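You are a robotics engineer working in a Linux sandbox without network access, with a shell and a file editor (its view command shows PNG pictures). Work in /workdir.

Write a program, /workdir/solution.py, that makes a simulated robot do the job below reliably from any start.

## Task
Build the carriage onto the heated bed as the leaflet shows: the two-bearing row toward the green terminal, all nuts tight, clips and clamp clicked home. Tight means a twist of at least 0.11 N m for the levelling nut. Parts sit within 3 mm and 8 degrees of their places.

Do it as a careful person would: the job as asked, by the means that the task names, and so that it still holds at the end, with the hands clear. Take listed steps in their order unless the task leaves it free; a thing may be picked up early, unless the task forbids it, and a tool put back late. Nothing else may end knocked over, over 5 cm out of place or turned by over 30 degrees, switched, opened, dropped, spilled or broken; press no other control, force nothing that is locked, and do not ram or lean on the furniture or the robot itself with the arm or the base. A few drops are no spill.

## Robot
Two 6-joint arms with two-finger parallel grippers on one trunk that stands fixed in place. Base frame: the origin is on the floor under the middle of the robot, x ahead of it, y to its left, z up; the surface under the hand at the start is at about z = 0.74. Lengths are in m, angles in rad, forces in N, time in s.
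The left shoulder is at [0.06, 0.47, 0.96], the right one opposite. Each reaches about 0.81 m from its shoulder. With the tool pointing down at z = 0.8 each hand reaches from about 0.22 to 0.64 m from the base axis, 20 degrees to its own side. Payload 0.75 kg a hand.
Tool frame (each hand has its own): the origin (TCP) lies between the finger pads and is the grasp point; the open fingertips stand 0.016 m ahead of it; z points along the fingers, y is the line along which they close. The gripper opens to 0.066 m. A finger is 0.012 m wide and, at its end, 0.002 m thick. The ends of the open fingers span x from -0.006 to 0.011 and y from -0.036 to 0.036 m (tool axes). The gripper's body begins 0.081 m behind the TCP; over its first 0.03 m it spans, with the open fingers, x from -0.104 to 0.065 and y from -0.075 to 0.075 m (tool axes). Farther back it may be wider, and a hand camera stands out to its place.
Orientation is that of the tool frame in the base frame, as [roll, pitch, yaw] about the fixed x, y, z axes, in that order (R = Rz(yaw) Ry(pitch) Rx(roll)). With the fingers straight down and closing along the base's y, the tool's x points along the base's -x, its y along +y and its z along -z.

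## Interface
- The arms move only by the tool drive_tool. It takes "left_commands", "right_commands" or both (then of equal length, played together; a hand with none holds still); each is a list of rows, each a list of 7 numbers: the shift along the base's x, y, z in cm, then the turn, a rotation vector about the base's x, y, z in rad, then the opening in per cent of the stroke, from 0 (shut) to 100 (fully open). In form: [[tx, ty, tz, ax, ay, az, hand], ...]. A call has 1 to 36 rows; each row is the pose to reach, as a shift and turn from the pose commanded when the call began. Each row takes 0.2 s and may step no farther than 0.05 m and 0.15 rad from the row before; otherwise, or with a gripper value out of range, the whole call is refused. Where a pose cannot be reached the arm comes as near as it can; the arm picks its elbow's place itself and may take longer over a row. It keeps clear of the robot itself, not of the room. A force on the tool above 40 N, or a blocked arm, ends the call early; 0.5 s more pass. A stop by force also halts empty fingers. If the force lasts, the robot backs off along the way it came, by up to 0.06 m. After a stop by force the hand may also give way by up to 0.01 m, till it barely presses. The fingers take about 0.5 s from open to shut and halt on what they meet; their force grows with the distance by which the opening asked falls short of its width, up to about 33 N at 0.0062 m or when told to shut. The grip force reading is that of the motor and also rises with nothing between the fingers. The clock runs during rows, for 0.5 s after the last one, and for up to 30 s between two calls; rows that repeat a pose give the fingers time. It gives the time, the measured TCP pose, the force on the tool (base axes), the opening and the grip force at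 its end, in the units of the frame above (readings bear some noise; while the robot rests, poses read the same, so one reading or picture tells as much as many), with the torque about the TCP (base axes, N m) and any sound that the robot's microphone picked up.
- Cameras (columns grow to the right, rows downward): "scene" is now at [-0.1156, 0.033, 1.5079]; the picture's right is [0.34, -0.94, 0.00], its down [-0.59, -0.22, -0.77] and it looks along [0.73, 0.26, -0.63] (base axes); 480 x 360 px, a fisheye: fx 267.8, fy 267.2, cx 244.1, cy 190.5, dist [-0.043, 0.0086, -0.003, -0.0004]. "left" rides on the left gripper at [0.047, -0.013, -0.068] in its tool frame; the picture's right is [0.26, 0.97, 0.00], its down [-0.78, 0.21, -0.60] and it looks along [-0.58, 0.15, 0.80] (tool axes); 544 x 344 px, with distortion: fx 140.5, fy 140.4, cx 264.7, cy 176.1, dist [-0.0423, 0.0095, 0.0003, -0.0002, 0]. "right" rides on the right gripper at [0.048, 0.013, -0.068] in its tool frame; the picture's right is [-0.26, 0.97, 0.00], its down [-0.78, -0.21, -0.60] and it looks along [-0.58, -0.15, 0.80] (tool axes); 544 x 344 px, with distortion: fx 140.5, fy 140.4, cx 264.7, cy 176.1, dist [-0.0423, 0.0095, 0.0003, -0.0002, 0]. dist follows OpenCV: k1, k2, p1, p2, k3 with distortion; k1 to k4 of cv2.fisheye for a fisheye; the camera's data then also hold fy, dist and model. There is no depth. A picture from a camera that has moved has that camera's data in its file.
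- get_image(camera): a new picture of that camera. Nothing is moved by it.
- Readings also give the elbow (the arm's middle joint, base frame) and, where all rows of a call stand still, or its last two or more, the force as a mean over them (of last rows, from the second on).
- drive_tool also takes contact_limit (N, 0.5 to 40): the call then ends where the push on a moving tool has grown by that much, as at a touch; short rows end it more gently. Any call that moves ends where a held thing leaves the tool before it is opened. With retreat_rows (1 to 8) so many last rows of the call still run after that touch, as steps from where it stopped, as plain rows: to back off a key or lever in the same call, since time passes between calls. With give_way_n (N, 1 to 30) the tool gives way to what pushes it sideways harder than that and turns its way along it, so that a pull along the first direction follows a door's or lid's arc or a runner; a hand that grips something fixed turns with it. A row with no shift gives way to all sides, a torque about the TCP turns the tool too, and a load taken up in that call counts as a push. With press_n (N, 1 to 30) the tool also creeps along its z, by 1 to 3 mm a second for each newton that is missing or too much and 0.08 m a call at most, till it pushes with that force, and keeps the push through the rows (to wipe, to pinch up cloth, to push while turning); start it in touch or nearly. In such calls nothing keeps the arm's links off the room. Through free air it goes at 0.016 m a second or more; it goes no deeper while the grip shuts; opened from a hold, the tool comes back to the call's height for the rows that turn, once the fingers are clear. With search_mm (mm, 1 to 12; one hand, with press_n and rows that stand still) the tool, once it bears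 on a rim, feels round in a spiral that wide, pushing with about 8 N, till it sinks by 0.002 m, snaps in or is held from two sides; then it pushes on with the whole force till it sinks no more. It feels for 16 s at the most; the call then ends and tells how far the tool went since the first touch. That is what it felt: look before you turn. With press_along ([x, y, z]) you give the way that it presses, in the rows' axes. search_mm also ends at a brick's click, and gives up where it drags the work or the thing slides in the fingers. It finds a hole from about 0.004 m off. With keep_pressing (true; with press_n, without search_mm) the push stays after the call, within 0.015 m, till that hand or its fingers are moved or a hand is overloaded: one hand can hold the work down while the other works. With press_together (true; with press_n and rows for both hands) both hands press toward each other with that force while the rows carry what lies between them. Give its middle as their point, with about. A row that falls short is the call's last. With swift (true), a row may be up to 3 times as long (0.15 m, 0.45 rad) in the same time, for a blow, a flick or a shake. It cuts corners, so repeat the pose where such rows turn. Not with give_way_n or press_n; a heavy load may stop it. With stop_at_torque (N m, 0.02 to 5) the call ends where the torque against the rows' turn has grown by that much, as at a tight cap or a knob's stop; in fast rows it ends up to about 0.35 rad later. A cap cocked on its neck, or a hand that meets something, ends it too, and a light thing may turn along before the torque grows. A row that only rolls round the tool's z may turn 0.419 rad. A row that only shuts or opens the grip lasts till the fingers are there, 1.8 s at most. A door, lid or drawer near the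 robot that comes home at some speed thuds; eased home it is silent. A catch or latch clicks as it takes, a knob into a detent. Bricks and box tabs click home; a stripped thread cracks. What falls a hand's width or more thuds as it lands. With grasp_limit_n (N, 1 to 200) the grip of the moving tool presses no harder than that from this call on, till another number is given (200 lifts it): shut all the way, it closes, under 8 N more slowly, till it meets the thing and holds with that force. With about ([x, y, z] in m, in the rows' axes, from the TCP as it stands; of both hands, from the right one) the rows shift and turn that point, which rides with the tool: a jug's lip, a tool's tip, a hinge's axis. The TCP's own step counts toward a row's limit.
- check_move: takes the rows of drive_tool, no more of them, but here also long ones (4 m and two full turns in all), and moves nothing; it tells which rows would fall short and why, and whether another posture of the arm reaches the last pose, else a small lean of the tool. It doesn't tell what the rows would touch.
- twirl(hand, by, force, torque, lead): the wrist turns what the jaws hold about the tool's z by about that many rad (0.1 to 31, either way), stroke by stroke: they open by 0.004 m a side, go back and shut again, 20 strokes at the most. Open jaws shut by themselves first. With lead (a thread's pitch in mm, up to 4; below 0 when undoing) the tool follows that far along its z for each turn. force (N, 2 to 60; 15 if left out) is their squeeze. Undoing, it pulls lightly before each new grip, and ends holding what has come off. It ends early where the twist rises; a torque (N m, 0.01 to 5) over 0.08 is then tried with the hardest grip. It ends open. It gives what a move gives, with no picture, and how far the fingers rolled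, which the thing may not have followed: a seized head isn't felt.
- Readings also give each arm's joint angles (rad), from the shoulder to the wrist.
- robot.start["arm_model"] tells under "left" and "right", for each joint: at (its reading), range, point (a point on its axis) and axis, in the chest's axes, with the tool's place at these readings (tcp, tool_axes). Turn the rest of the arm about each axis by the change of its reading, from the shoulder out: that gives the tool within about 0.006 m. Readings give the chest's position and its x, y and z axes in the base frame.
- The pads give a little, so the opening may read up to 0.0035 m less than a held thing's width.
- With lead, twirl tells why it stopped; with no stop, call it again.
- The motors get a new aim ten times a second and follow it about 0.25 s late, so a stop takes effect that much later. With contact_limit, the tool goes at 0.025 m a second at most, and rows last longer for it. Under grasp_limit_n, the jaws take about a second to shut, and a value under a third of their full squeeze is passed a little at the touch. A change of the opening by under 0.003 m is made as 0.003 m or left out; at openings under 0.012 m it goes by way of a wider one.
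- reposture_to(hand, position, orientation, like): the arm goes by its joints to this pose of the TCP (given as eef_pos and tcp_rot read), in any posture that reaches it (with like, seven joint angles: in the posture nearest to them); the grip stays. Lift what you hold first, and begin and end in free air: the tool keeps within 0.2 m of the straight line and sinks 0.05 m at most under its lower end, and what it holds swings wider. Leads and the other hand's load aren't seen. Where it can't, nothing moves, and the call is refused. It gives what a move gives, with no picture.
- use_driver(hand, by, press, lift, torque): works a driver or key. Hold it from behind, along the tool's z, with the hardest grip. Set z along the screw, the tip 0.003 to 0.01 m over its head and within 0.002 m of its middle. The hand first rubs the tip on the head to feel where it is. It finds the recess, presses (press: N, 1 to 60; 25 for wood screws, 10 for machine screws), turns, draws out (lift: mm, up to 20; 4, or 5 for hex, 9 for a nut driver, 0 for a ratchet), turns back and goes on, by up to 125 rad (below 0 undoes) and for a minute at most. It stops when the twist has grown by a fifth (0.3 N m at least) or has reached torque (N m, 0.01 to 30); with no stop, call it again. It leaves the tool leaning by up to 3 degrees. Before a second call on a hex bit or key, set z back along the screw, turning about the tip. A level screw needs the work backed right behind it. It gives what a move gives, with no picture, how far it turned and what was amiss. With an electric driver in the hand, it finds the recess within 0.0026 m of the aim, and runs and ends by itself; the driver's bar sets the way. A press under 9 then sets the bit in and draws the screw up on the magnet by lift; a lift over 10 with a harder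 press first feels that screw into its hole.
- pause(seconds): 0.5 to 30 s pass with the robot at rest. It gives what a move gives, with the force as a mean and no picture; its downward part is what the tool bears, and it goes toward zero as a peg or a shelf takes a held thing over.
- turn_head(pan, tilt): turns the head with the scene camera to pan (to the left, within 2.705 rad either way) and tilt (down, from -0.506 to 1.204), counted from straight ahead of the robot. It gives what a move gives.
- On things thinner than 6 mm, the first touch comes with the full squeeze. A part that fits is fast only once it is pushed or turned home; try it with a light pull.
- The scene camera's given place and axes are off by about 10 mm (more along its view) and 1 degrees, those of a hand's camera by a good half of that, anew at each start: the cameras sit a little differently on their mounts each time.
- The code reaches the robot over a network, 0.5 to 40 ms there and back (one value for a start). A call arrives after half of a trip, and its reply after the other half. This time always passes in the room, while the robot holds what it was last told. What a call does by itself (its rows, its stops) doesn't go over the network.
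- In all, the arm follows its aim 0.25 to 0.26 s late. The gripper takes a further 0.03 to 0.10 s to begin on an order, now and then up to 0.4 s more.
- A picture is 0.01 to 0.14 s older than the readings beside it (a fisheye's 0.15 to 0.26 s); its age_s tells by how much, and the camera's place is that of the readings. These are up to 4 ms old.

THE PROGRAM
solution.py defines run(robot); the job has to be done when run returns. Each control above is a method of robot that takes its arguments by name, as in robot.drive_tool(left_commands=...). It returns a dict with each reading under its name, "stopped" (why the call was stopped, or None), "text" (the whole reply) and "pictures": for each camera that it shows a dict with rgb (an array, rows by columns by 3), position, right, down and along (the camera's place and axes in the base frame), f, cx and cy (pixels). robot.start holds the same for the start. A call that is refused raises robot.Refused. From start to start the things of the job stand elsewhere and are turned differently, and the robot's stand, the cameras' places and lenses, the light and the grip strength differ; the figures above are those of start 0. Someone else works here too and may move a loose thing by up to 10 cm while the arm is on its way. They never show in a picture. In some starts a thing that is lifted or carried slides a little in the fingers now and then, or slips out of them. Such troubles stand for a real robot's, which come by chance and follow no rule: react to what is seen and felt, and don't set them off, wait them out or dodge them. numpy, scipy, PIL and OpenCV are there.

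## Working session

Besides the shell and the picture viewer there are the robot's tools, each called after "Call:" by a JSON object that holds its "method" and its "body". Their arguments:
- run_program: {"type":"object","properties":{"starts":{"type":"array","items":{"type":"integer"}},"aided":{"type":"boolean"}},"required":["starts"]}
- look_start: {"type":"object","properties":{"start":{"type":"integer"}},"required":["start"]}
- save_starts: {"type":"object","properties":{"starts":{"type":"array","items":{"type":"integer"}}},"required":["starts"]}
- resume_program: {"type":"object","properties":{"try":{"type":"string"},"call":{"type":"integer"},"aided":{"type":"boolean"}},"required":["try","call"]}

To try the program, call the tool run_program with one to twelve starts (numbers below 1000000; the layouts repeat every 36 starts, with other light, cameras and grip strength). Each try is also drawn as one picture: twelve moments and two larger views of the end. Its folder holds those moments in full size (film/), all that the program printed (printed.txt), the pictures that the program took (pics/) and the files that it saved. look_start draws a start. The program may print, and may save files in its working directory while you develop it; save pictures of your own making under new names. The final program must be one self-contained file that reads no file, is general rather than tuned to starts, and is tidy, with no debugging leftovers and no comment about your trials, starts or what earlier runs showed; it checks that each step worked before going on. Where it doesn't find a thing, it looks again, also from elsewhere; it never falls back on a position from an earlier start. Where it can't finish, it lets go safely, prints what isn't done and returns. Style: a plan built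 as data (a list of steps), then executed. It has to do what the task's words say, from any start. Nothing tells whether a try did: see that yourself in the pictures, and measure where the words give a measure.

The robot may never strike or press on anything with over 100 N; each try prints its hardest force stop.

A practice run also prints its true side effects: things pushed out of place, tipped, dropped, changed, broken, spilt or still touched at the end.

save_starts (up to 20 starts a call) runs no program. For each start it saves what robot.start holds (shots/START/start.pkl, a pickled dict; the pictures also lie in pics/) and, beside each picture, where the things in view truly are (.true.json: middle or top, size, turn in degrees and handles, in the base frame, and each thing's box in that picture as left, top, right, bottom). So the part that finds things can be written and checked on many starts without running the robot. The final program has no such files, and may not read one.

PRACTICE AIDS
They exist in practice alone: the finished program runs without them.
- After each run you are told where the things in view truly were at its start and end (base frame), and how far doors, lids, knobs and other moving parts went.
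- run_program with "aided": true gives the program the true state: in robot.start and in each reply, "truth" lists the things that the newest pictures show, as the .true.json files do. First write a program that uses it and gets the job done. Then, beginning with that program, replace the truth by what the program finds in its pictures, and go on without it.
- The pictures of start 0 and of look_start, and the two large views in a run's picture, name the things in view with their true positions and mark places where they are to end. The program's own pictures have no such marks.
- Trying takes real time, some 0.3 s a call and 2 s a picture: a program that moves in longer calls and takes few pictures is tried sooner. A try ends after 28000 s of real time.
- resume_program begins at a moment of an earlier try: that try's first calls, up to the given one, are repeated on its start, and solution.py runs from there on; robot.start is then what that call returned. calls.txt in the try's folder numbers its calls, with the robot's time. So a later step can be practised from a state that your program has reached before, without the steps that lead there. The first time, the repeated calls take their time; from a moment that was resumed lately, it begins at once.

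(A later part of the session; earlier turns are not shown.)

Call:
{"method": "run_program", "body": {"starts": [29,31,32,33,34,35,40,42,47,56,51,60], "aided": true}}

```text
start 29: the program ran to its end; ended at 1578 s after 932 calls; force stops 0; side effects: none; picture: runs/049_start29/film.png
truly, at the start (base frame, m): heated bed middle [0.513, 0.016, 0.76], turned -89.0 degrees; carriage plate middle [0.516, 0.239, 0.762], turned -110.0 degrees; silicone spacer middle [0.321, 0.201, 0.749], turned 13.0 degrees; silicone spacer middle [0.378, 0.274, 0.749], turned 100.0 degrees; silicone spacer middle [0.371, 0.175, 0.749], turned 69.0 degrees; silicone spacer middle [0.319, 0.273, 0.749], turned -17.0 degrees; linear bearing middle [0.304, -0.198, 0.752], turned 173.0 degrees; linear bearing middle [0.344, -0.203, 0.752], turned 173.0 degrees; linear bearing middle [0.384, -0.208, 0.752], turned 173.0 degrees; levelling nut middle [0.303, 0.128, 0.748], turned 121.0 degrees; levelling nut middle [0.299, -0.274, 0.748], turned 167.0 degrees; levelling nut middle [0.454, -0.259, 0.748], turned 69.0 degrees; levelling nut middle [0.469, -0.187, 0.748], turned 113.0 degrees; bearing clip middle [0.492, -0.13, 0.747], turned -83.0 degrees; bearing clip middle [0.35, 0.048, 0.747], turned -43.0 degrees; bearing clip middle [0.34, -0.139, 0.747], turned -118.0 degrees
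truly, at the end (base frame, m): heated bed middle [0.386, 0.006, 0.76], turned -91.0 degrees; carriage plate middle [0.386, 0.006, 0.77], turned -91.0 degrees; silicone spacer middle [0.315, -0.063, 0.753], turned -119.0 degrees; silicone spacer middle [0.317, 0.077, 0.753], turned 69.0 degrees; linear bearing middle [0.417, 0.034, 0.777], turned -1.0 degrees; linear bearing middle [0.356, 0.007, 0.777], turned -1.0 degrees; linear bearing middle [0.416, -0.024, 0.777], turned -1.0 degrees; levelling nut middle [0.457, 0.075, 0.774], turned -74.0 degrees; levelling nut middle [0.455, -0.065, 0.774], turned -121.0 degrees; levelling nut middle [0.315, -0.063, 0.774], turned 43.0 degrees; levelling nut middle [0.317, 0.077, 0.774], turned -153.0 degrees; bearing clip middle [0.416, -0.024, 0.778], turned -91.0 degrees; bearing clip middle [0.416, 0.034, 0.778], turned -91.0 degrees; bearing clip middle [0.356, 0.006, 0.778], turned -91.0 degrees; belt clamp middle [0.386, 0.006, 0.775], turned -91.0 degrees; green terminal block middle [0.305, -0.385, 0.75], turned -82.0 degrees
click home the belt clamp: a clamp did not go onto its seat
The carriage is built.

start 31: the program ran to its end; ended at 1286 s after 770 calls; force stops 0; side effects: none; picture: runs/049_start31/film.png
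truly, at the start (base frame, m): heated bed middle [0.522, 0.035, 0.76], turned -93.0 degrees; carriage plate middle [0.518, 0.276, 0.762], turned -90.0 degrees; silicone spacer middle [0.381, 0.135, 0.749], turned 12.0 degrees; silicone spacer middle [0.319, 0.012, 0.749], turned -32.0 degrees; silicone spacer middle [0.41, 0.294, 0.749], turned 81.0 degrees; silicone spacer middle [0.34, 0.305, 0.749], turned -147.0 degrees; linear bearing middle [0.325, -0.162, 0.752], turned -161.0 degrees; linear bearing middle [0.363, -0.149, 0.752], turned -161.0 degrees; linear bearing middle [0.401, -0.136, 0.752], turned -161.0 degrees; levelling nut middle [0.63, -0.101, 0.748], turned -172.0 degrees; levelling nut middle [0.55, -0.208, 0.748], turned -56.0 degrees; levelling nut middle [0.43, -0.252, 0.748], turned 48.0 degrees; levelling nut middle [0.348, -0.234, 0.748], turned 91.0 degrees; bearing clip middle [0.358, -0.079, 0.747], turned -13.0 degrees; bearing clip middle [0.306, 0.095, 0.747], turned -108.0 degrees; bearing clip middle [0.493, -0.197, 0.747], turned -172.0 degrees
truly, at the end (base frame, m): heated bed middle [0.379, 0.005, 0.76], turned -96.0 degrees; carriage plate middle [0.378, 0.006, 0.77], turned -96.0 degrees; silicone spacer middle [0.317, 0.083, 0.753], turned 33.0 degrees; silicone spacer middle [0.456, 0.067, 0.753], turned -137.0 degrees; silicone spacer middle [0.301, -0.056, 0.753], turned -150.0 degrees; silicone spacer middle [0.441, -0.071, 0.753], turned 6.0 degrees; linear bearing middle [0.348, 0.009, 0.777], turned -7.0 degrees; linear bearing middle [0.404, -0.027, 0.777], turned -6.0 degrees; linear bearing middle [0.412, 0.032, 0.777], turned -6.0 degrees; levelling nut middle [0.457, 0.067, 0.774], turned 98.0 degrees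; levelling nut middle [0.441, -0.072, 0.774], turned -84.0 degrees; levelling nut middle [0.317, 0.083, 0.774], turned -154.0 degrees; levelling nut middle [0.302, -0.056, 0.774], turned 68.0 degrees; bearing clip middle [0.349, 0.009, 0.778], turned 84.0 degrees; bearing clip middle [0.405, -0.026, 0.778], turned -96.0 degrees; bearing clip middle [0.411, 0.031, 0.778], turned -97.0 degrees
The carriage is built.

start 32: the program ran to its end; ended at 1531 s after 880 calls; force stops 0; side effects: none; picture: runs/049_start32/film.png
truly, at the start (base frame, m): heated bed middle [0.486, 0.026, 0.76], turned -100.0 degrees; carriage plate middle [0.52, 0.252, 0.762], turned -90.0 degrees; silicone spacer middle [0.393, -0.105, 0.749], turned -117.0 degrees; silicone spacer middle [0.354, 0.212, 0.749], turned 129.0 degrees; silicone spacer middle [0.292, -0.023, 0.749], turned 49.0 degrees; silicone spacer middle [0.314, 0.212, 0.749], turned -6.0 degrees; linear bearing middle [0.329, -0.169, 0.752], turned 173.0 degrees; linear bearing middle [0.369, -0.175, 0.752], turned 173.0 degrees; linear bearing middle [0.409, -0.18, 0.752], turned 173.0 degrees; levelling nut middle [0.63, -0.238, 0.748], turned 65.0 degrees; levelling nut middle [0.441, -0.272, 0.748], turned 23.0 degrees; levelling nut middle [0.505, -0.15, 0.748], turned 158.0 degrees; levelling nut middle [0.58, -0.12, 0.748], turned -160.0 degrees; bearing clip middle [0.325, -0.235, 0.747], turned 111.0 degrees; bearing clip middle [0.515, -0.264, 0.747], turned -8.0 degrees; bearing clip middle [0.573, -0.222, 0.747], turned -86.0 degrees
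truly, at the end (base frame, m): heated bed middle [0.367, 0.046, 0.76], turned -104.0 degrees; carriage plate middle [0.367, 0.046, 0.77], turned -103.0 degrees; silicone spacer middle [0.418, -0.038, 0.753], turned 5.0 degrees; silicone spacer middle [0.451, 0.098, 0.753], turned -175.0 degrees; silicone spacer middle [0.282, -0.006, 0.753], turned 38.0 degrees; silicone spacer middle [0.315, 0.131, 0.753], turned -44.0 degrees; linear bearing middle [0.402, 0.068, 0.777], turned 167.0 degrees; linear bearing middle [0.338, 0.053, 0.777], turned -14.0 degrees; linear bearing middle [0.389, 0.011, 0.777], turned -13.0 degrees; levelling nut middle [0.315, 0.131, 0.774], turned 108.0 degrees; levelling nut middle [0.282, -0.005, 0.774], turned -15.0 degrees; levelling nut middle [0.418, -0.038, 0.774], turned 119.0 degrees; levelling nut middle [0.451, 0.098, 0.774], turned 111.0 degrees; bearing clip middle [0.389, 0.011, 0.778], turned -103.0 degrees; bearing clip middle [0.337, 0.053, 0.778], turned 77.0 degrees; bearing clip middle [0.402, 0.068, 0.778], turned -103.0 degrees
put on nut 4: the grip on a nut failed
The carriage is built.

start 33: the program ran to its end; ended at 1678 s after 995 calls; force stops 0; side effects: none; picture: runs/049_start33/film.png
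truly, at the start (base frame, m): heated bed middle [0.56, 0.023, 0.76], turned -95.0 degrees; carriage plate middle [0.566, 0.275, 0.762], turned -91.0 degrees; silicone spacer middle [0.411, 0.196, 0.749], turned 98.0 degrees; silicone spacer middle [0.32, 0.019, 0.749], turned -94.0 degrees; silicone spacer middle [0.328, 0.197, 0.749], turned 28.0 degrees; silicone spacer middle [0.4, 0.297, 0.749], turned 77.0 degrees; linear bearing middle [0.315, -0.166, 0.752], turned -162.0 degrees; linear bearing middle [0.353, -0.154, 0.752], turned -162.0 degrees; linear bearing middle [0.391, -0.141, 0.752], turned -162.0 degrees; levelling nut middle [0.601, -0.196, 0.748], turned 88.0 degrees; levelling nut middle [0.515, -0.236, 0.748], turned 119.0 degrees; levelling nut middle [0.414, -0.054, 0.748], turned 69.0 degrees; levelling nut middle [0.386, -0.226, 0.748], turned -6.0 degrees; bearing clip middle [0.317, 0.116, 0.747], turned 97.0 degrees; bearing clip middle [0.392, -0.287, 0.747], turned 26.0 degrees; bearing clip middle [0.665, -0.233, 0.747], turned 25.0 degrees
truly, at the end (base frame, m): heated bed middle [0.365, 0.015, 0.76], turned -100.0 degrees; carriage plate middle [0.365, 0.016, 0.77], turned -100.0 degrees; silicone spacer middle [0.446, 0.073, 0.753], turned -134.0 degrees; silicone spacer middle [0.285, -0.042, 0.753], turned 49.0 degrees; silicone spacer middle [0.309, 0.096, 0.753], turned 17.0 degrees; silicone spacer middle [0.423, -0.065, 0.753], turned -160.0 degrees; linear bearing middle [0.336, 0.021, 0.777], turned -10.0 degrees; linear bearing middle [0.39, -0.018, 0.777], turned -10.0 degrees; linear bearing middle [0.4, 0.04, 0.777], turned -10.0 degrees; levelling nut middle [0.308, 0.096, 0.774], turned 16.0 degrees; levelling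 nut middle [0.285, -0.042, 0.774], turned 61.0 degrees; levelling nut middle [0.423, -0.066, 0.774], turned 125.0 degrees; levelling nut middle [0.446, 0.072, 0.774], turned 100.0 degrees; bearing clip middle [0.336, 0.021, 0.778], turned 81.0 degrees; bearing clip middle [0.39, -0.018, 0.778], turned 80.0 degrees; bearing clip middle [0.4, 0.04, 0.778], turned -100.0 degrees
put on nut 4: a nut does not sit on its seat
lay in bearing 3: stopped in row 4 (right hand): the held thing left the tool; the commanded pose is now the measured one
The carriage is built.

start 34: the program ran to its end; ended at 1441 s after 868 calls; force stops 0; side effects: none; picture: runs/049_start34/film.png
truly, at the start (base frame, m): heated bed middle [0.573, 0.056, 0.76], turned -90.0 degrees; carriage plate middle [0.46, 0.291, 0.762], turned -109.0 degrees; silicone spacer middle [0.309, 0.201, 0.749], turned -35.0 degrees; silicone spacer middle [0.296, 0.259, 0.749], turned -142.0 degrees; silicone spacer middle [0.634, 0.303, 0.749], turned -11.0 degrees; silicone spacer middle [0.344, -0.052, 0.749], turned -176.0 degrees; linear bearing middle [0.34, -0.143, 0.752], turned -170.0 degrees; linear bearing middle [0.379, -0.137, 0.752], turned -170.0 degrees; linear bearing middle [0.418, -0.13, 0.752], turned -170.0 degrees; levelling nut middle [0.499, -0.183, 0.748], turned -71.0 degrees; levelling nut middle [0.584, -0.209, 0.748], turned 1.0 degrees; levelling nut middle [0.504, -0.115, 0.748], turned -132.0 degrees; levelling nut middle [0.331, 0.009, 0.748], turned -114.0 degrees; bearing clip middle [0.396, -0.007, 0.747], turned -21.0 degrees; bearing clip middle [0.345, -0.223, 0.747], turned -131.0 degrees; bearing clip middle [0.618, -0.08, 0.747],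 turned -136.0 degrees
truly, at the end (base frame, m): heated bed middle [0.371, 0.018, 0.76], turned -102.0 degrees; carriage plate middle [0.37, 0.018, 0.77], turned -101.0 degrees; silicone spacer middle [0.425, -0.065, 0.753], turned 153.0 degrees; silicone spacer middle [0.288, -0.037, 0.753], turned -16.0 degrees; silicone spacer middle [0.316, 0.1, 0.753], turned 163.0 degrees; silicone spacer middle [0.453, 0.072, 0.753], turned -166.0 degrees; linear bearing middle [0.394, -0.016, 0.777], turned 169.0 degrees; linear bearing middle [0.341, 0.024, 0.777], turned -11.0 degrees; linear bearing middle [0.406, 0.04, 0.777], turned 169.0 degrees; levelling nut middle [0.425, -0.065, 0.774], turned 27.0 degrees; levelling nut middle [0.316, 0.1, 0.774], turned 29.0 degrees; levelling nut middle [0.288, -0.037, 0.774], turned 79.0 degrees; levelling nut middle [0.453, 0.072, 0.774], turned 5.0 degrees; bearing clip middle [0.394, -0.016, 0.778], turned 79.0 degrees; bearing clip middle [0.341, 0.024, 0.778], turned -101.0 degrees; bearing clip middle [0.406, 0.04, 0.778], turned -102.0 degrees
lay in bearing 3: stopped in row 5 (right hand): the held thing left the tool; the commanded pose is now the measured one
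The carriage is built.

start 35: the program ran to its end; ended at 1612 s after 964 calls; force stops 0; side effects: none; picture: runs/049_start35/film.png
truly, at the start (base frame, m): heated bed middle [0.575, -0.002, 0.76], turned -89.0 degrees; carriage plate middle [0.565, 0.215, 0.762], turned -69.0 degrees; silicone spacer middle [0.39, 0.168, 0.749], turned -33.0 degrees; silicone spacer middle [0.41, 0.248, 0.749], turned 130.0 degrees; silicone spacer middle [0.326, 0.102, 0.749], turned 143.0 degrees; silicone spacer middle [0.285, 0.228, 0.749], turned 156.0 degrees; linear bearing middle [0.373, -0.193, 0.752], turned 179.0 degrees; linear bearing middle [0.413, -0.193, 0.752], turned 179.0 degrees; linear bearing middle [0.453, -0.194, 0.752], turned 179.0 degrees; levelling nut middle [0.313, -0.015, 0.748], turned 38.0 degrees; levelling nut middle [0.732, -0.246, 0.748], turned 39.0 degrees; levelling nut middle [0.613, -0.198, 0.748], turned -162.0 degrees; levelling nut middle [0.355, -0.12, 0.748], turned -48.0 degrees; bearing clip middle [0.438, -0.082, 0.747], turned -150.0 degrees; bearing clip middle [0.422, -0.268, 0.747], turned -128.0 degrees; bearing clip middle [0.425, 0.021, 0.747], turned -4.0 degrees
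truly, at the end (base frame, m): heated bed middle [0.365, 0.007, 0.76], turned -94.0 degrees; carriage plate middle [0.365, 0.007, 0.77], turned -93.0 degrees; silicone spacer middle [0.29, -0.058, 0.753], turned 122.0 degrees; silicone spacer middle [0.3, 0.082, 0.753], turned 160.0 degrees; silicone spacer middle [0.44, 0.071, 0.753], turned 108.0 degrees; linear bearing middle [0.393, -0.024, 0.777], turned 177.0 degrees; linear bearing middle [0.334, 0.009, 0.777], turned -3.0 degrees; linear bearing middle [0.396, 0.033, 0.777], turned -3.0 degrees; levelling nut middle [0.44, 0.072, 0.774], turned -104.0 degrees; levelling nut middle [0.29, -0.058, 0.774], turned 124.0 degrees; levelling nut middle [0.43, -0.068, 0.774], turned -179.0 degrees; levelling nut middle [0.3, 0.081, 0.774], turned 98.0 degrees; bearing clip middle [0.396, 0.034, 0.778], turned -94.0 degrees; bearing clip middle [0.335, 0.008, 0.778], turned -93.0 degrees; bearing clip middle [0.393, -0.024, 0.778], turned 87.0 degrees; belt clamp middle [0.365, 0.007, 0.775], turned 86.0 degrees
put on the plate: stopped in row 5 (left hand): the held thing left the tool; the commanded pose is now the measured one
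The carriage is built.

start 40: the program ran to its end; ended at 1514 s after 888 calls; force stops 0; side effects: none; picture: runs/049_start40/film.png
truly, at the start (base frame, m): heated bed middle [0.54, 0.065, 0.76], turned -90.0 degrees; carriage plate middle [0.543, 0.295, 0.762], turned -90.0 degrees; silicone spacer middle [0.395, 0.361, 0.749], turned 141.0 degrees; silicone spacer middle [0.457, 0.184, 0.749], turned -7.0 degrees; silicone spacer middle [0.369, -0.006, 0.749], turned -137.0 degrees; silicone spacer middle [0.422, 0.157, 0.749], turned 166.0 degrees; linear bearing middle [0.342, -0.133, 0.752], turned -146.0 degrees; linear bearing middle [0.375, -0.111, 0.752], turned -146.0 degrees; linear bearing middle [0.408, -0.088, 0.752], turned -146.0 degrees; levelling nut middle [0.341, 0.127, 0.748], turned 5.0 degrees; levelling nut middle [0.615, -0.244, 0.748], turned -165.0 degrees; levelling nut middle [0.349, -0.216, 0.748], turned 95.0 degrees; levelling nut middle [0.525, -0.16, 0.748], turned -97.0 degrees; bearing clip middle [0.315, 0.247, 0.747], turned 36.0 degrees; bearing clip middle [0.379, 0.243, 0.747], turned -41.0 degrees; bearing clip middle [0.357, 0.055, 0.747], turned -132.0 degrees
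truly, at the end (base frame, m): heated bed middle [0.372, 0.118, 0.76], turned -90.0 degrees; carriage plate middle [0.371, 0.119, 0.77], turned -90.0 degrees; silicone spacer middle [0.442, 0.049, 0.753], turned -34.0 degrees; silicone spacer middle [0.441, 0.189, 0.753], turned 13.0 degrees; silicone spacer middle [0.302, 0.047, 0.753], turned -7.0 degrees; linear bearing middle [0.402, 0.148, 0.777], turned -179.0 degrees; linear bearing middle [0.342, 0.118, 0.777], turned -179.0 degrees; linear bearing middle [0.402, 0.09, 0.777], turned 1.0 degrees; levelling nut middle [0.442, 0.189, 0.774], turned -19.0 degrees; levelling nut middle [0.302, 0.048, 0.774], turned -80.0 degrees; levelling nut middle [0.302, 0.188, 0.774], turned -80.0 degrees; levelling nut middle [0.442, 0.049, 0.774], turned -118.0 degrees; bearing clip middle [0.401, 0.148, 0.778], turned -90.0 degrees; bearing clip middle [0.341, 0.119, 0.778], turned -89.0 degrees; bearing clip middle [0.402, 0.09, 0.778], turned -90.0 degrees; belt clamp middle [0.371, 0.119, 0.775], turned -90.0 degrees
The carriage is built.

start 42: the program ran to its end; ended at 1416 s after 861 calls; force stops 0; side effects: none; picture: runs/049_start42/film.png
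truly, at the start (base frame, m): heated bed middle [0.558, -0.16, 0.76], turned -101.0 degrees; carriage plate middle [0.566, 0.092, 0.762], turned -100.0 degrees; silicone spacer middle [0.364, 0.054, 0.749], turned 129.0 degrees; silicone spacer middle [0.407, 0.067, 0.749], turned 125.0 degrees; silicone spacer middle [0.416, -0.184, 0.749], turned -28.0 degrees; silicone spacer middle [0.334, -0.076, 0.749], turned 93.0 degrees; linear bearing middle [0.397, -0.319, 0.752], turned -178.0 degrees; linear bearing middle [0.437, -0.318, 0.752], turned -178.0 degrees; linear bearing middle [0.477, -0.316, 0.752], turned -178.0 degrees; levelling nut middle [0.369, 0.001, 0.748], turned -49.0 degrees; levelling nut middle [0.552, -0.324, 0.748], turned -169.0 degrees; levelling nut middle [0.701, -0.38, 0.748], turned 37.0 degrees; levelling nut middle [0.566, -0.39, 0.748], turned 113.0 degrees; bearing clip middle [0.324, 0.118, 0.747], turned 70.0 degrees; bearing clip middle [0.409, -0.137, 0.747], turned 73.0 degrees; bearing clip middle [0.372, -0.233, 0.747], turned -30.0 degrees
truly, at the end (base frame, m): heated bed middle [0.375, -0.133, 0.76], turned -98.0 degrees; carriage plate middle [0.375, -0.132, 0.77], turned -98.0 degrees; silicone spacer middle [0.455, -0.074, 0.753], turned 121.0 degrees; silicone spacer middle [0.317, -0.053, 0.753], turned -141.0 degrees; linear bearing middle [0.41, -0.107, 0.777], turned 172.0 degrees; linear bearing middle [0.345, -0.128, 0.777], turned 172.0 degrees; levelling nut middle [0.434, -0.212, 0.774], turned 153.0 degrees; levelling nut middle [0.317, -0.053, 0.774], turned -172.0 degrees; levelling nut middle [0.296, -0.192, 0.774], turned -136.0 degrees; levelling nut middle [0.455, -0.074, 0.774], turned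 -25.0 degrees; bearing clip middle [0.346, -0.128, 0.778], turned 82.0 degrees; bearing clip middle [0.409, -0.108, 0.778], turned 82.0 degrees; bearing clip middle [0.401, -0.165, 0.778], turned 81.0 degrees; belt clamp middle [0.375, -0.132, 0.775], turned -99.0 degrees; orange terminal block middle [0.355, -0.475, 0.75], turned -97.0 degrees; green stepper driver middle [0.42, -0.475, 0.746], turned -99.0 degrees
click home clip 1: a clip is no longer where it was
The carriage is built.

start 47: the program ran to its end; ended at 1553 s after 942 calls; force stops 0; side effects: none; picture: runs/049_start47/film.png
truly, at the start (base frame, m): heated bed middle [0.565, 0.014, 0.76], turned -88.0 degrees; carriage plate middle [0.576, 0.215, 0.762], turned -92.0 degrees; silicone spacer middle [0.329, 0.206, 0.749], turned 1.0 degrees; silicone spacer middle [0.386, 0.143, 0.749], turned 0.0 degrees; silicone spacer middle [0.416, -0.043, 0.749], turned 111.0 degrees; silicone spacer middle [0.428, 0.099, 0.749], turned 63.0 degrees; linear bearing middle [0.332, -0.2, 0.752], turned -175.0 degrees; linear bearing middle [0.371, -0.196, 0.752], turned -175.0 degrees; linear bearing middle [0.411, -0.193, 0.752], turned -175.0 degrees; levelling nut middle [0.382, 0.018, 0.748], turned 1.0 degrees; levelling nut middle [0.496, -0.245, 0.748], turned 164.0 degrees; levelling nut middle [0.648, -0.139, 0.748], turned -157.0 degrees; levelling nut middle [0.623, -0.257, 0.748], turned -16.0 degrees; bearing clip middle [0.356, -0.074, 0.747], turned -108.0 degrees; bearing clip middle [0.311, 0.059, 0.747], turned -30.0 degrees; bearing clip middle [0.537, -0.155, 0.747], turned -173.0 degrees
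truly, at the end (base frame, m): heated bed middle [0.374, -0.002, 0.76], turned -93.0 degrees; carriage plate middle [0.373, -0.001, 0.77], turned -93.0 degrees; silicone spacer middle [0.301, -0.069, 0.753], turned -136.0 degrees; silicone spacer middle [0.307, 0.071, 0.753], turned -46.0 degrees; silicone spacer middle [0.44, -0.075, 0.753], turned 94.0 degrees; silicone spacer middle [0.447, 0.064, 0.753], turned -51.0 degrees; linear bearing middle [0.343, 0.001, 0.777], turned -3.0 degrees; linear bearing middle [0.404, 0.026, 0.777], turned -2.0 degrees; linear bearing middle [0.402, -0.032, 0.777], turned 177.0 degrees; levelling nut middle [0.447, 0.064, 0.774], turned -124.0 degrees; levelling nut middle [0.307, 0.071, 0.774], turned 53.0 degrees; levelling nut middle [0.3, -0.069, 0.774], turned -80.0 degrees; levelling nut middle [0.44, -0.076, 0.774], turned 41.0 degrees; bearing clip middle [0.401, -0.032, 0.778], turned 88.0 degrees; bearing clip middle [0.343, 0.0, 0.778], turned 88.0 degrees; bearing clip middle [0.404, 0.026, 0.778], turned -93.0 degrees
put on spacer 4: a spacer is no longer where it was
lay in bearing 2: stopped in row 3 (right hand): the held thing left the tool; the commanded pose is now the measured one
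The carriage is built.

start 56: the program ran to its end; ended at 1515 s after 949 calls; force stops 0; side effects: none; picture: runs/049_start56/film.png
truly, at the start (base frame, m): heated bed middle [0.473, -0.088, 0.76], turned -78.0 degrees; carriage plate middle [0.485, 0.143, 0.762], turned -80.0 degrees; silicone spacer middle [0.318, 0.178, 0.749], turned 145.0 degrees; silicone spacer middle [0.264, 0.064, 0.749], turned 106.0 degrees; silicone spacer middle [0.321, -0.223, 0.749], turned 20.0 degrees; silicone spacer middle [0.469, -0.309, 0.749], turned -102.0 degrees; linear bearing middle [0.276, -0.288, 0.752], turned 174.0 degrees; linear bearing middle [0.316, -0.292, 0.752], turned 174.0 degrees; linear bearing middle [0.356, -0.296, 0.752], turned 174.0 degrees; levelling nut middle [0.503, -0.245, 0.748], turned 49.0 degrees; levelling nut middle [0.575, -0.261, 0.748], turned 105.0 degrees; levelling nut middle [0.412, -0.355, 0.748], turned 8.0 degrees; levelling nut middle [0.532, -0.336, 0.748], turned -136.0 degrees; bearing clip middle [0.442, -0.265, 0.747], turned 17.0 degrees; bearing clip middle [0.328, 0.097, 0.747], turned 79.0 degrees; bearing clip middle [0.334, -0.094, 0.747], turned -89.0 degrees
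truly, at the end (base frame, m): heated bed middle [0.342, -0.051, 0.76], turned -82.0 degrees; carriage plate middle [0.343, -0.052, 0.77], turned -82.0 degrees; silicone spacer middle [0.264, 0.008, 0.753], turned 129.0 degrees; silicone spacer middle [0.283, -0.13, 0.753], turned -74.0 degrees; linear bearing middle [0.369, -0.019, 0.777], turned -172.0 degrees; linear bearing middle [0.314, -0.056, 0.777], turned 7.0 degrees; linear bearing middle [0.377, -0.076, 0.777], turned -172.0 degrees; levelling nut middle [0.263, 0.009, 0.774], turned 67.0 degrees; levelling nut middle [0.402, 0.028, 0.774], turned 68.0 degrees; levelling nut middle [0.283, -0.13, 0.774], turned 7.0 degrees; levelling nut middle [0.421, -0.111, 0.774], turned 161.0 degrees; bearing clip middle [0.313, -0.056, 0.778], turned -82.0 degrees; bearing clip middle [0.377, -0.077, 0.778], turned 98.0 degrees; bearing clip middle [0.369, -0.019, 0.778], turned -82.0 degrees; belt clamp middle [0.343, -0.052, 0.775], turned 99.0 degrees; orange terminal block middle [0.305, -0.425, 0.75], turned -97.0 degrees
click home the belt clamp: a clamp did not go onto its seat
The carriage is built.

start 51: the program ran to its end; ended at 1713 s after 1010 calls; force stops 0; side effects: none; picture: runs/049_start51/film.png
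truly, at the start (base frame, m): heated bed middle [0.513, -0.015, 0.76], turned -89.0 degrees; carriage plate middle [0.52, 0.227, 0.762], turned -87.0 degrees; silicone spacer middle [0.32, 0.013, 0.749], turned 60.0 degrees; silicone spacer middle [0.391, 0.261, 0.749], turned -89.0 degrees; silicone spacer middle [0.282, 0.205, 0.749], turned 33.0 degrees; silicone spacer middle [0.378, 0.185, 0.749], turned 61.0 degrees; linear bearing middle [0.352, -0.213, 0.752], turned -179.0 degrees; linear bearing middle [0.392, -0.212, 0.752], turned -179.0 degrees; linear bearing middle [0.432, -0.212, 0.752], turned -179.0 degrees; levelling nut middle [0.505, -0.236, 0.748], turned -112.0 degrees; levelling nut middle [0.52, -0.328, 0.748], turned -2.0 degrees; levelling nut middle [0.386, -0.321, 0.748], turned 73.0 degrees; levelling nut middle [0.613, -0.321, 0.748], turned 94.0 degrees; bearing clip middle [0.573, -0.229, 0.747], turned 60.0 degrees; bearing clip middle [0.54, -0.182, 0.747], turned 96.0 degrees; bearing clip middle [0.331, -0.149, 0.747], turned 63.0 degrees
truly, at the end (base frame, m): heated bed middle [0.388, -0.004, 0.76], turned -89.0 degrees; carriage plate middle [0.387, -0.003, 0.77], turned -89.0 degrees; silicone spacer middle [0.32, -0.076, 0.753], turned 25.0 degrees; silicone spacer middle [0.316, 0.065, 0.753], turned 62.0 degrees; linear bearing middle [0.418, -0.032, 0.777], turned 1.0 degrees; linear bearing middle [0.358, -0.004, 0.777], turned 1.0 degrees; linear bearing middle [0.416, 0.027, 0.777], turned 1.0 degrees; levelling nut middle [0.459, -0.072, 0.774], turned 125.0 degrees; levelling nut middle [0.319, -0.075, 0.774], turned -128.0 degrees; levelling nut middle [0.457, 0.068, 0.774], turned -126.0 degrees; levelling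 nut middle [0.317, 0.065, 0.774], turned -179.0 degrees; bearing clip middle [0.417, 0.026, 0.778], turned -89.0 degrees; bearing clip middle [0.418, -0.032, 0.778], turned -89.0 degrees; bearing clip middle [0.357, -0.004, 0.778], turned -89.0 degrees; belt clamp middle [0.387, -0.003, 0.775], turned 91.0 degrees; orange terminal block middle [0.355, -0.375, 0.75], turned -97.0 degrees
put on spacer 2: a spacer is no longer where it was
click home the belt clamp: a clamp is no longer where it was
The carriage is built.

start 60: the program ran to its end; ended at 1552 s after 906 calls; force stops 0; side effects: none; picture: runs/049_start60/film.png
truly, at the start (base frame, m): heated bed middle [0.594, 0.066, 0.76], turned -14.0 degrees; carriage plate middle [0.622, 0.292, 0.762], turned -101.0 degrees; silicone spacer middle [0.394, 0.307, 0.749], turned -24.0 degrees; silicone spacer middle [0.383, 0.034, 0.749], turned 92.0 degrees; silicone spacer middle [0.402, 0.235, 0.749], turned 155.0 degrees; silicone spacer middle [0.343, 0.253, 0.749], turned 72.0 degrees; linear bearing middle [0.427, -0.127, 0.752], turned 173.0 degrees; linear bearing middle [0.467, -0.132, 0.752], turned 173.0 degrees; linear bearing middle [0.506, -0.137, 0.752], turned 173.0 degrees; levelling nut middle [0.417, -0.016, 0.748], turned -171.0 degrees; levelling nut middle [0.452, -0.219, 0.748], turned 84.0 degrees; levelling nut middle [0.624, -0.22, 0.748], turned 174.0 degrees; levelling nut middle [0.62, -0.091, 0.748], turned -160.0 degrees; bearing clip middle [0.437, 0.333, 0.747], turned -30.0 degrees; bearing clip middle [0.603, -0.154, 0.747], turned 19.0 degrees; bearing clip middle [0.489, 0.259, 0.747], turned -129.0 degrees
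truly, at the end (base frame, m): heated bed middle [0.404, 0.022, 0.76], turned -8.0 degrees; carriage plate middle [0.405, 0.022, 0.77], turned -8.0 degrees; silicone spacer middle [0.325, -0.039, 0.753], turned 151.0 degrees; silicone spacer middle [0.464, -0.057, 0.753], turned -72.0 degrees; silicone spacer middle [0.482, 0.082, 0.753], turned -56.0 degrees; linear bearing middle [0.401, -0.008, 0.777], turned 82.0 degrees; linear bearing middle [0.437, 0.048, 0.777], turned 82.0 degrees; linear bearing middle [0.379, 0.055, 0.777], turned 82.0 degrees; levelling nut middle [0.464, -0.057, 0.774], turned 66.0 degrees; levelling nut middle [0.325, -0.038, 0.774], turned 36.0 degrees; levelling nut middle [0.483, 0.081, 0.774], turned -158.0 degrees; levelling nut middle [0.344, 0.1, 0.774], turned -124.0 degrees; bearing clip middle [0.437, 0.048, 0.778], turned 172.0 degrees; bearing clip middle [0.38, 0.056, 0.778], turned 172.0 degrees; bearing clip middle [0.401, -0.008, 0.778], turned 172.0 degrees; belt clamp middle [0.405, 0.022, 0.775], turned 172.0 degrees
lay in bearing 2: stopped in row 4 (right hand): the held thing left the tool; the commanded pose is now the measured one
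The carriage is built.
```

```bash
cd /workdir; cat dev/st.py; python3 dev/st.py 049 | cut -c1-200; for s in 29 56; do echo "--- $s"; sed -n '/== 21/,$p' runs/049_start$s/say.txt | grep -v "^stock seat\|^board\|^stock rack" | cut -c1-140 | grep -v " tap "; done
```

```text
import re,glob,sys,collections,numpy as np
R=sys.argv[1];c=collections.defaultdict(list);big=[];seat=collections.defaultdict(list);base=[];hov=collections.defaultdict(list)
for f in sorted(glob.glob(f'/workdir/runs/{R}_*/say.txt')):
    k=None;n=0;st=f.split('start')[1].split('/')[0]
    for l in open(f):
        m=re.search(r'\[(\d+)\] hold (\w+) (\S+) \[(.*?)\]',l)
        if m:
            if k!=m[2]: n=0
            k=m[2];v=np.array(m[4].split(),float)
            if np.linalg.norm(v)>2.2 or float(m[3])<0.75: big.append(f'{st}:{m[1]}{k}{m[3]}{v.round().astype(int)}'.replace('  ',' '))
        if ' take ' in l: n=0;tk=l.split()[2]
        if ' tap ' in l: n+=1
        m=re.search(r'seated (\w+) (\S+)',l)
        if m:
            seat[m[1]].append(float(m[2]))
            if k: c[k].append(n);k=None
        m=re.search(r'hover (\S+)',l)
        if m: hov[tk].append(float(m[1]))
for k in c: print(k,'taps',dict(sorted(collections.Counter(c[k]).items())),'seated',sorted(seat[k])[:4],'hover',sorted(hov[k])[:4])
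print(*big)
spacer taps {1: 27, 2: 11, 3: 5, 4: 1, 5: 2, 6: 1, 7: 1} seated [0.81, 0.82, 0.82, 0.82] hover [0.0, 0.0, 0.96, 0.96]
plate taps {1: 10, 2: 1, 3: 1} seated [0.6, 0.62, 0.65, 0.65] hover [0.67, 0.67, 0.71, 0.71]
nut taps {1: 13, 2: 17, 3: 3, 4: 4, 5: 3, 6: 3, 7: 2, 10: 2, 11: 1} seated [0.96, 0.97, 0.97, 0.98] hover [0.96, 0.97, 0.97, 0.97]
clip taps {1: 17, 2: 6, 3: 7, 4: 3, 5: 2, 13: 1} seated [0.97, 0.97, 0.98, 0.98] hover [0.0, 0.94, 0.95, 0.95]
clamp taps {1: 6, 2: 4, 3: 2} seated [0.94, 0.94, 0.96, 0.97] hover [0.69, 0.94, 0.95, 0.97]
29:226plate0.79[ 0 0 -3] 31:333nut0.97[0 2 2] 32:196spacer0.96[-2 -1 0] 32:239plate0.73[ 0 0 -1] 34:270plate0.71[ 0 1 -1] 35:413plate0.69[ 0 0 -1] 40:302plate0.6[ 0 1 -1]
--- 29
== 21 click home the belt clamp call 701 t 1164 real 1901
inspect [[0.9907, 0.9914], [0.9949, 0.9858]] [1, -179]
[707] take clamp left [273.7 215.5 746. ] 2.88 leans -0.0 -0.0
  [710] hover 0.99 [0.5 0.3 0. ] T[-1 -2  0]t90
  [711] down l miss [-0.4 -1.2 -0.4] 0.2 F [0.5 0.9 1.9] w 0.0327
  [716] set down l miss [-0.  -0.7  0.3] 0.1 F [ 0.5 -1.8  2.8] w 0.0168
[718] take clamp left [320.  160.7 746. ] 1.87 leans 0.85 -0.72
   joint route left [-0.857   0.3631  1.8646 -0.0491  0.8959 -2.406 ] [-0.6209  0.8332  1.2602 -0.5209  1.7616  2.6304]
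  [722] hover 0.97 [2.7 1.5 0. ] T[-4 -2  0]t90
  [723] down l miss [-0.3  1.  -0.5] 0.3 F [-6.8  5.   4. ] w 0.0449
  [729] set down l miss [ 0.1  0.7 -2.9] 0.5 F [-4.4  4.6  7. ] w 0.0287
[731] take clamp left [269.9 149.3 749. ] 0.32 leans -0.2 -0.2
  [734] hover 0.94 [-0.8 -0.8  0. ] T[-1 -2  0]t180
  [735] down l miss [-1.6 -0.4 -1.3] 0.5 F [ 1.1 -0.8  3.5] w 0.0449
  [736] down l miss [ 0.6 -0.3 -0.3] 0.3 F [-0.3 -0.7  3.4] w 0.0449
  [743] base plate 1.2 [10 23] 0.88 [-0.3  0.8  0. ] 0.4 T[-2 -3  5]
  [744] hold clamp 0.95 [ 0.5 -0.1  0.5] w 0.029 T[-2 -2  0]t179
  [761] base plate 2.4 [21 32] 0.67 [ 0.1 -0.1  0. ] 0.04 T[-2 -2  5]
  [762] hold clamp 0.94 [ 0.8  0.3 -1. ] w 0.0287 T[-2 -3 -2]t179
  [777] base plate 1.2 [10 23] 0.6 [ 0.1 -0.4  0. ] -0.07 T[-2 -2  5]
  [778] hold clamp 0.95 [-0.5 -0.3 -1.1] w 0.0287 T[-2 -3  0]t179
TROUBLE [788] click home the belt clamp: a clamp did not go onto its seat
  [797] set down l miss [ 0.4 -0.2 -0.7] 0.4 F [ 0.5 -0.9  3. ] w 0.0287
stock clamp 1 [(0.98, 269.5, 148.4, ''), (0.98, 269.1, 148.5, ''), (0.98, 269.2, 148.4, ''), (0.94, 269.0, 148.7, ''), (0.75, 271.4, 146.4, 
inspect [[0.9788, 0.9695], [0.9148, 0.9074]] [None, None]
[875] take clamp left [269.5 148.4 749. ] 4.04 leans 0.85 -0.72
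  [878] hover 0.97 [1.3 1.4 0. ] 
  [879] down l miss [ 0.4 -0.3  0.2] 0.1 F [-3.9  2.1  4.6] w 0.0449
  [884] set down l miss [ 0.5 -0.  -1. ] 0.3 F [-2.4  3.9  4.3] w 0.0294
[886] take clamp left [349.5 200.  746. ] 2.05 leans 0.85 -0.72
  [889] hover 0.99 [3.4 1.3 0. ] T[-3 -3  0]t90
  [890] down l miss [-0.7 -0.4 -1.2] 0.3 F [-5.1  2.3  3.9] w 0.0452
  [895] set down l miss [ 0.3  1.7 -1.1] 0.2 F [-5.1  3.4  5.5] w 0.0294
[897] take clamp left [269.7 148.3 749. ] 0.44 leans -0.0 0.0
  [900] hover 0.99 [-0.3 -2.3  0. ] T[ 0 -1  0]
  [901] down l miss [-0.   0.3 -0.2] 0.4 F [ 0.1 -1.6  2. ] w 0.0452
  [905] base plate 0 [10 14] 1.0 [-0.1 -0.1  0. ] 0.02 T[-3 -2  5]
  [906] hold clamp 0.98 [ 0.8  0.4 -0.9] w 0.029 T[-2 -3  1]t1
  [910] press F 6.5 [391.2   7.9 793.2] 
  [911] press F 11.3 [391.3   7.9 793. ] 
   ! 912 None snap False
  [912] press F 15.7 [391.    7.9 792.1] snap
  [916] seated clamp 0.98 [-1.   0.8  0. ] G[0 0 1] t0 y-91
== 22 check the carriage call 916 t 1549 real 2511
END call 932 t 1578 real 2541
--- 56
== 21 click home the belt clamp call 738 t 1141 real 1907
inspect [[0.9929, 0.9825], [0.9947, 0.9914]] [-180, 0]
[744] take clamp left [270.9 138.5 746. ] 2.98 leans -0.0 -0.0
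  [747] hover 0.99 [0.4 0.2 0. ] T[1 0 0]t90
  [748] down l miss [-0.5  0.2 -0.4] 0.3 F [ 0.4 -2.5  1.7] w 0.0445
  [753] set down l miss [-0.7 -0.4 -0.3] 0.5 F [ 1.3 -0.7  2.7] w 0.0293
[755] take clamp left [330.7  90.4 746. ] 2.03 leans -0.72 0.85
  [758] hover 0.99 [0.7 0.5 0. ] T[ 0 -1  0]t90
  [759] down l miss [-1.3 -0.9 -0.6] 0.1 F [-5.3  4.3  3.9] w 0.0452
  [765] set down l miss [-0.5  0.4 -0.4] 0.4 F [-7.9  8.6  4. ] w 0.0293
[767] take clamp left [270.5  79.6 749. ] 0.49 leans -0.4 -0.4
  [770] hover 0.99 [0.  0.2 0. ] T[0 0 0]
  [771] down l miss [-0.3 -0.4  0.6] 0.6 F [-6.2  7.3  3.1] w 0.0452
   joint route left [-0.936   0.6536  1.4102 -0.2894  1.3422 -0.6986] [-1.2339  0.9939  0.7581  0.4383  1.3243  1.7661]
  [781] base plate 2.4 [17 34] 0.83 [-0.3  1.7  0. ] 0.02 T[-1  0  5]
  [782] hold clamp 0.96 [ 0.1 -0.4 -1. ] w 0.0293 T[-1  0 -2]t1
  [799] base plate 2.4 [17 33] 0.78 [-1.1  2.9  0. ] -0.24 T[-1  0  5]
  [800] hold clamp 0.97 [-0.3  0.2 -0.6] w 0.0293 T[ 0  0 -1]t1
  [817] base plate 2.4 [17 33] 0.82 [-0.2  0.7  0. ] -0.08 T[-1  0  5]
  [818] hold clamp 0.97 [ 1.7  0.  -0.5] w 0.029 T[-1  0 -3]t1
TROUBLE [828] click home the belt clamp: a clamp did not go onto its seat
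  [837] set down l miss [ 0.1  1.9 -3.3] 0.1 F [-6.2  8.8  7.5] w 0.029
stock clamp 1 [(0.98, 271.2, 77.5, 'T[ 0 -1  0]'), (0.98, 271.1, 77.7, 'T[ 0 -1  0]'), (0.98, 271.3, 77.6, 'T[ 0 -1  0]'), (0.67, 267.8, 82.
inspect [[0.9948, 0.9896], [0.9343, 0.9607]] [-178, -90]
[915] take clamp right [271.2  77.5 749. ] 0.59 leans 0.0 0.0
  [918] hover 0.99 [-0.2 -0.3  0. ] T[0 0 0]
  [919] down r miss [-0.   0.3  1. ] 0.4 F [ 0.3 -0.1  2.1] w 0.0445
  [926] base plate 1.2 [15 22] 0.47 [-0.1  0.1  0. ] -0.18 T[0 0 5]
  [927] hold clamp 0.98 [-0.3  0.3 -1. ] w 0.0293 T[0 0 0]
  [931] press F 7.1 [340.7 -52.3 790.8] 
  [932] press F 11.0 [340.7 -52.3 790.7] 
   ! 933 None snap False
  [933] press F 15.5 [340.7 -52.2 790.2] snap
  [937] seated clamp 0.97 [0.4 0.1 0. ] G[ 1 -1  1] t0 y99
== 22 check the carriage call 937 t 1492 real 2501
END call 949 t 1515 real 2524
```

View /workdir/runs/049_start33/film.png

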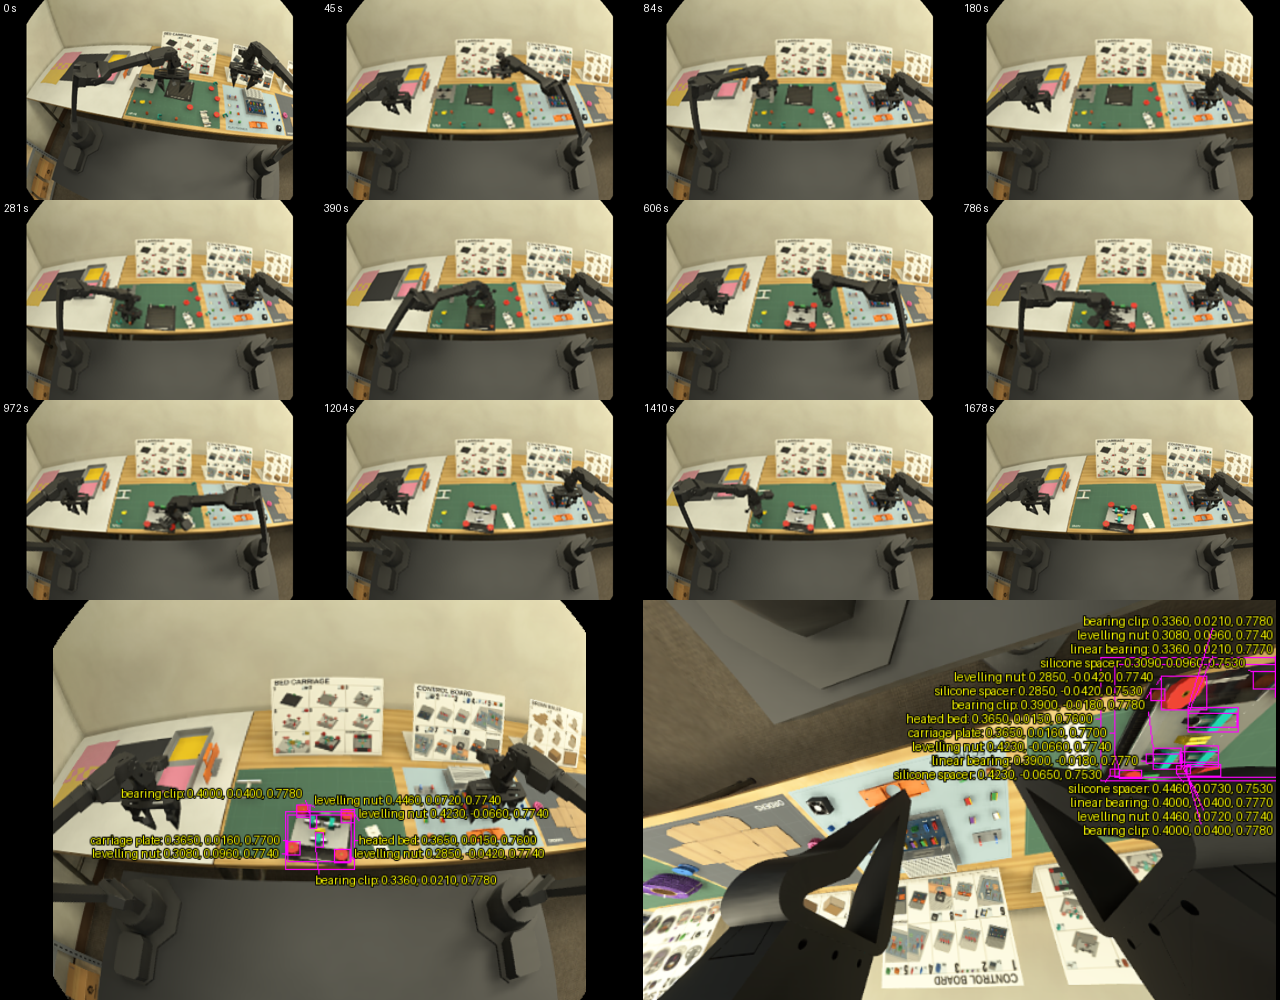

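```bash
cd /workdir && dev/lg 049_start56 781 828 | cut -c1-120; echo ---32; grep -n -B6 -A6 "TROUBLE" runs/049_start32/say.txt | cut -c1-170; echo ---33; grep -n -B14 -A3 "TROUBLE.*nut" runs/049_start33/say.txt | cut -c1-150
```

```text
 [781] base plate 2.4 [17 34] 0.83 [-0.3 1.7 0.] 0.02 T[-1 0 5]
 [782] hold clamp 0.96 [0.1 -0.4 -1.] w 0.0293 T[-1 0 -2]t1
 [785] tap [0. 0.] h 3.7 xy [-0. -0.3] F 3.1 G[1 0 2] t1 y98
 [786] tap [0. 0.8] h 3.5 xy [-0.2 0.4] F 3.7 G[1 -1 2] t1 y98
 [787] tap [1. 0.5] h 3.5 xy [-0.2 0.7] F 2.6 G[1 0 2] t1 y98
 [788] tap [1.5 0.4] h 3.6 xy [-0.2 0.9] F 2.2 G[1 -1 2] t1 y98
 [789] tap [1.8 0.3] h 3.6 xy [-0.1 1.] F 5.9 G[1 -1 2] t1 y98
 [790] tap [2.3 0.2] h 8.4 xy [3. -2.5] F 6.5 G[4 -5 7] t1 y98
 [791] tap [-0.6 0.6] h 5.9 xy [0.1 0.6] F 3.9 G[1 -1 4] t1 y98
 [792] tap [-1.1 0.6] h 3.4 xy [-0.5 1.] F 2.7 G[1 -1 2] t1 y98
 [799] base plate 2.4 [17 33] 0.78 [-1.1 2.9 0.] -0.24 T[-1 0 5]
 [800] hold clamp 0.97 [-0.3 0.2 -0.6] w 0.0293 T[0 0 -1]t1
 [803] tap [0. 0.] h 5.2 xy [0.1 -0.6] F 5.7 G[2 -1 4] t1 y98
 [804] tap [-0.7 1.8] h 5.8 xy [0.6 -0.9] F 7.1 G[2 -1 5] t1 y97
 [805] tap [-1.7 2.6] h 4.1 xy [-0.4 0.5] F 0.9 G[1 0 3] t1 y98
 [806] tap [-1.9 3.1] h 5.1 xy [-0. 1.2] F 3.7 G[1 0 4] t1 y97
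 [807] tap [-3. 2.1] h 7.9 xy [-4.1 -1.3] F 7.3 G[-2 -3 7] t1 y97
 [808] tap [0.3 2.6] h 3.1 xy [-0.5 0.9] F 2.9 G[1 -1 2] t1 y97
 [809] tap [-1.6 3.5] h 4.1 xy [-0.4 1.3] F 0.5 G[1 -1 3] t1 y98
 [810] tap [-1.7 3.9] h 7.7 xy [-1.9 3.2] F 6.3 G[0 2 7] t1 y98
 [817] base plate 2.4 [17 33] 0.82 [-0.2 0.7 0.] -0.08 T[-1 0 5]
 [818] hold clamp 0.97 [1.7 0. -0.5] w 0.029 T[-1 0 -3]t1
 [821] tap [0. 0.] h 6.9 xy [0.5 -0.3] F 6.7 G[1 -1 4] t1 y97
 [822] tap [-3.5 1.9] h 4.9 xy [-0.3 0.7] F 3.6 G[1 0 2] t0 y97
 [823] tap [-3. 3.2] h 7.2 xy [-0.9 1.1] F 4.5 G[0 0 4] t1 y97
 [824] tap [0.7 4.2] h 9.4 xy [2. 2.9] F 8.2 G[3 2 7] t1 y98
 [825] tap [-2.9 0.1] h 10.0 xy [-2.7 -2.] F 6.9 G[-2 -2 7] t1 y97
 [826] tap [-0.9 2.1] h 9.5 xy [-3. -0.6] F 9.2 G[-2 -1 7] t1 y97
 [827] tap [-0.1 2.3] h 4.8 xy [0.4 0.4] F 4.1 G[1 0 2] t1 y97
 [828] tap [0.2 2.3] h 5.0 xy [-0.6 1.8] F 6.5 G[1 -1 2] t2 y97
TROUBLE [828] click home the belt clamp: a clamp did not go onto its seat
---32
131-[301] take nut right [ 579.7 -120.8  748.5] 0.37 leans -0.6 -0.6
132-   joint route right [1.0751 0.96   0.8103 0.3147 1.0852 2.3424] [ 0.712   0.8     1.2033 -0.5475  0.7532 -2.0734]
133-  [305] hover 0.98 [ 0.9 -0.7  0. ] T[-1  1 -1]
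134-  [306] down r miss [-1.4 -1.2 -5.9] 0.7 F [-4.7 -4.7  3. ] w 0.0542
135-  [307] down r miss [-0.3  0.8  1.5] 0.2 F [-7.3 -6.6  4.4] w 0.0542
136-  [308] bad grip r miss [-0.6 -0.5  1.8] 0.4 F [-6.3 -6.1  2.4] w 0.0
137:TROUBLE [308] put on nut 4: the grip on a nut failed
138-board rack [0.74] 0.74 [ 369.2 -175.6  744.5] 
139-board plate [0.89] 0.89 [366.7  39.7 764.8] T[-1  1  5]
140-stock seat nut 0 0.99 [ 0.1 -0.3 -0.6]
141-stock seat nut 1 0.99 [ 0.4 -0.3 -0.5]
142-stock seat nut 2 0.99 [ 0.2 -0.2 -0.4]
143-stock rack 0.88
---33
144-  [334] tap [-1.1 -0.9] h 9.8 xy [ 2.2 -2.4] F 4.7 G[ 2 -3  9] t1 y168
145-  [335] tap [-2.1  0.1] h 7.9 xy [0.  1.1] F 3.3 G[-1  0  8] t1 y169
146-  [336] tap [-2.6 -0.1] h 6.7 xy [-0.1 -0.8] F 0.5 G[-1 -1  6] t0 y168
147-  [337] tap [-3.  -0.3] h 8.8 xy [-1.7 -0.5] F 1.1 G[-1  0  8] t1 y168
148-  [338] tap [-1.8 -0.2] h 8.7 xy [-1.1  0.4] F 2.9 G[-1  1  8] t1 y168
149-  [339] tap [-1.3 -0.3] h 9.2 xy [0.2 1.2] F 4.9 G[1 2 9] t1 y168
150-  [340] tap [-1.3 -0.8] h 8.5 xy [0.8 0.5] F 5.0 G[1 1 8] t1 y169
151-  [347] base plate 2.4 [22 22] 0.76 [-0.6 -0.5  0. ] -0.18 T[-1  6  6]
152-  [348] hold nut 0.97 [ 0.1 -0.   0.8] w 0.0385 T[-3  6 -1]t1
153-  [351] tap [0. 0.] h 8.8 xy [0.4 1. ] F 3.8 G[0 1 8] t1 y168
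154-  [352] tap [-0.8 -1.7] h 6.5 xy [-0.1 -1.1] F 1.1 G[ 0 -1  5] t1 y168
155-  [353] tap [-0.7 -2.6] h 5.6 xy [-1.4 -3.3] F 1.2 G[-1  1  5] t1 y168
156-  [354] low h 0.7 F -0.4 G[0 1 0] t0 y168
157-  [357] seated nut 0.98 [-1.1 -4.6  0. ] G[0 1 0] t0 y168
158:TROUBLE [357] put on nut 4: a nut does not sit on its seat
159-board rack [0.7] 0.7 [ 352.6 -159.5  744.5] 
160-board plate [0.73] 0.73 [374.6   4.2 764.3] T[-2  6  6]
161-stock seat nut 0 0.99 [-0.1 -0.2  0.2]
```

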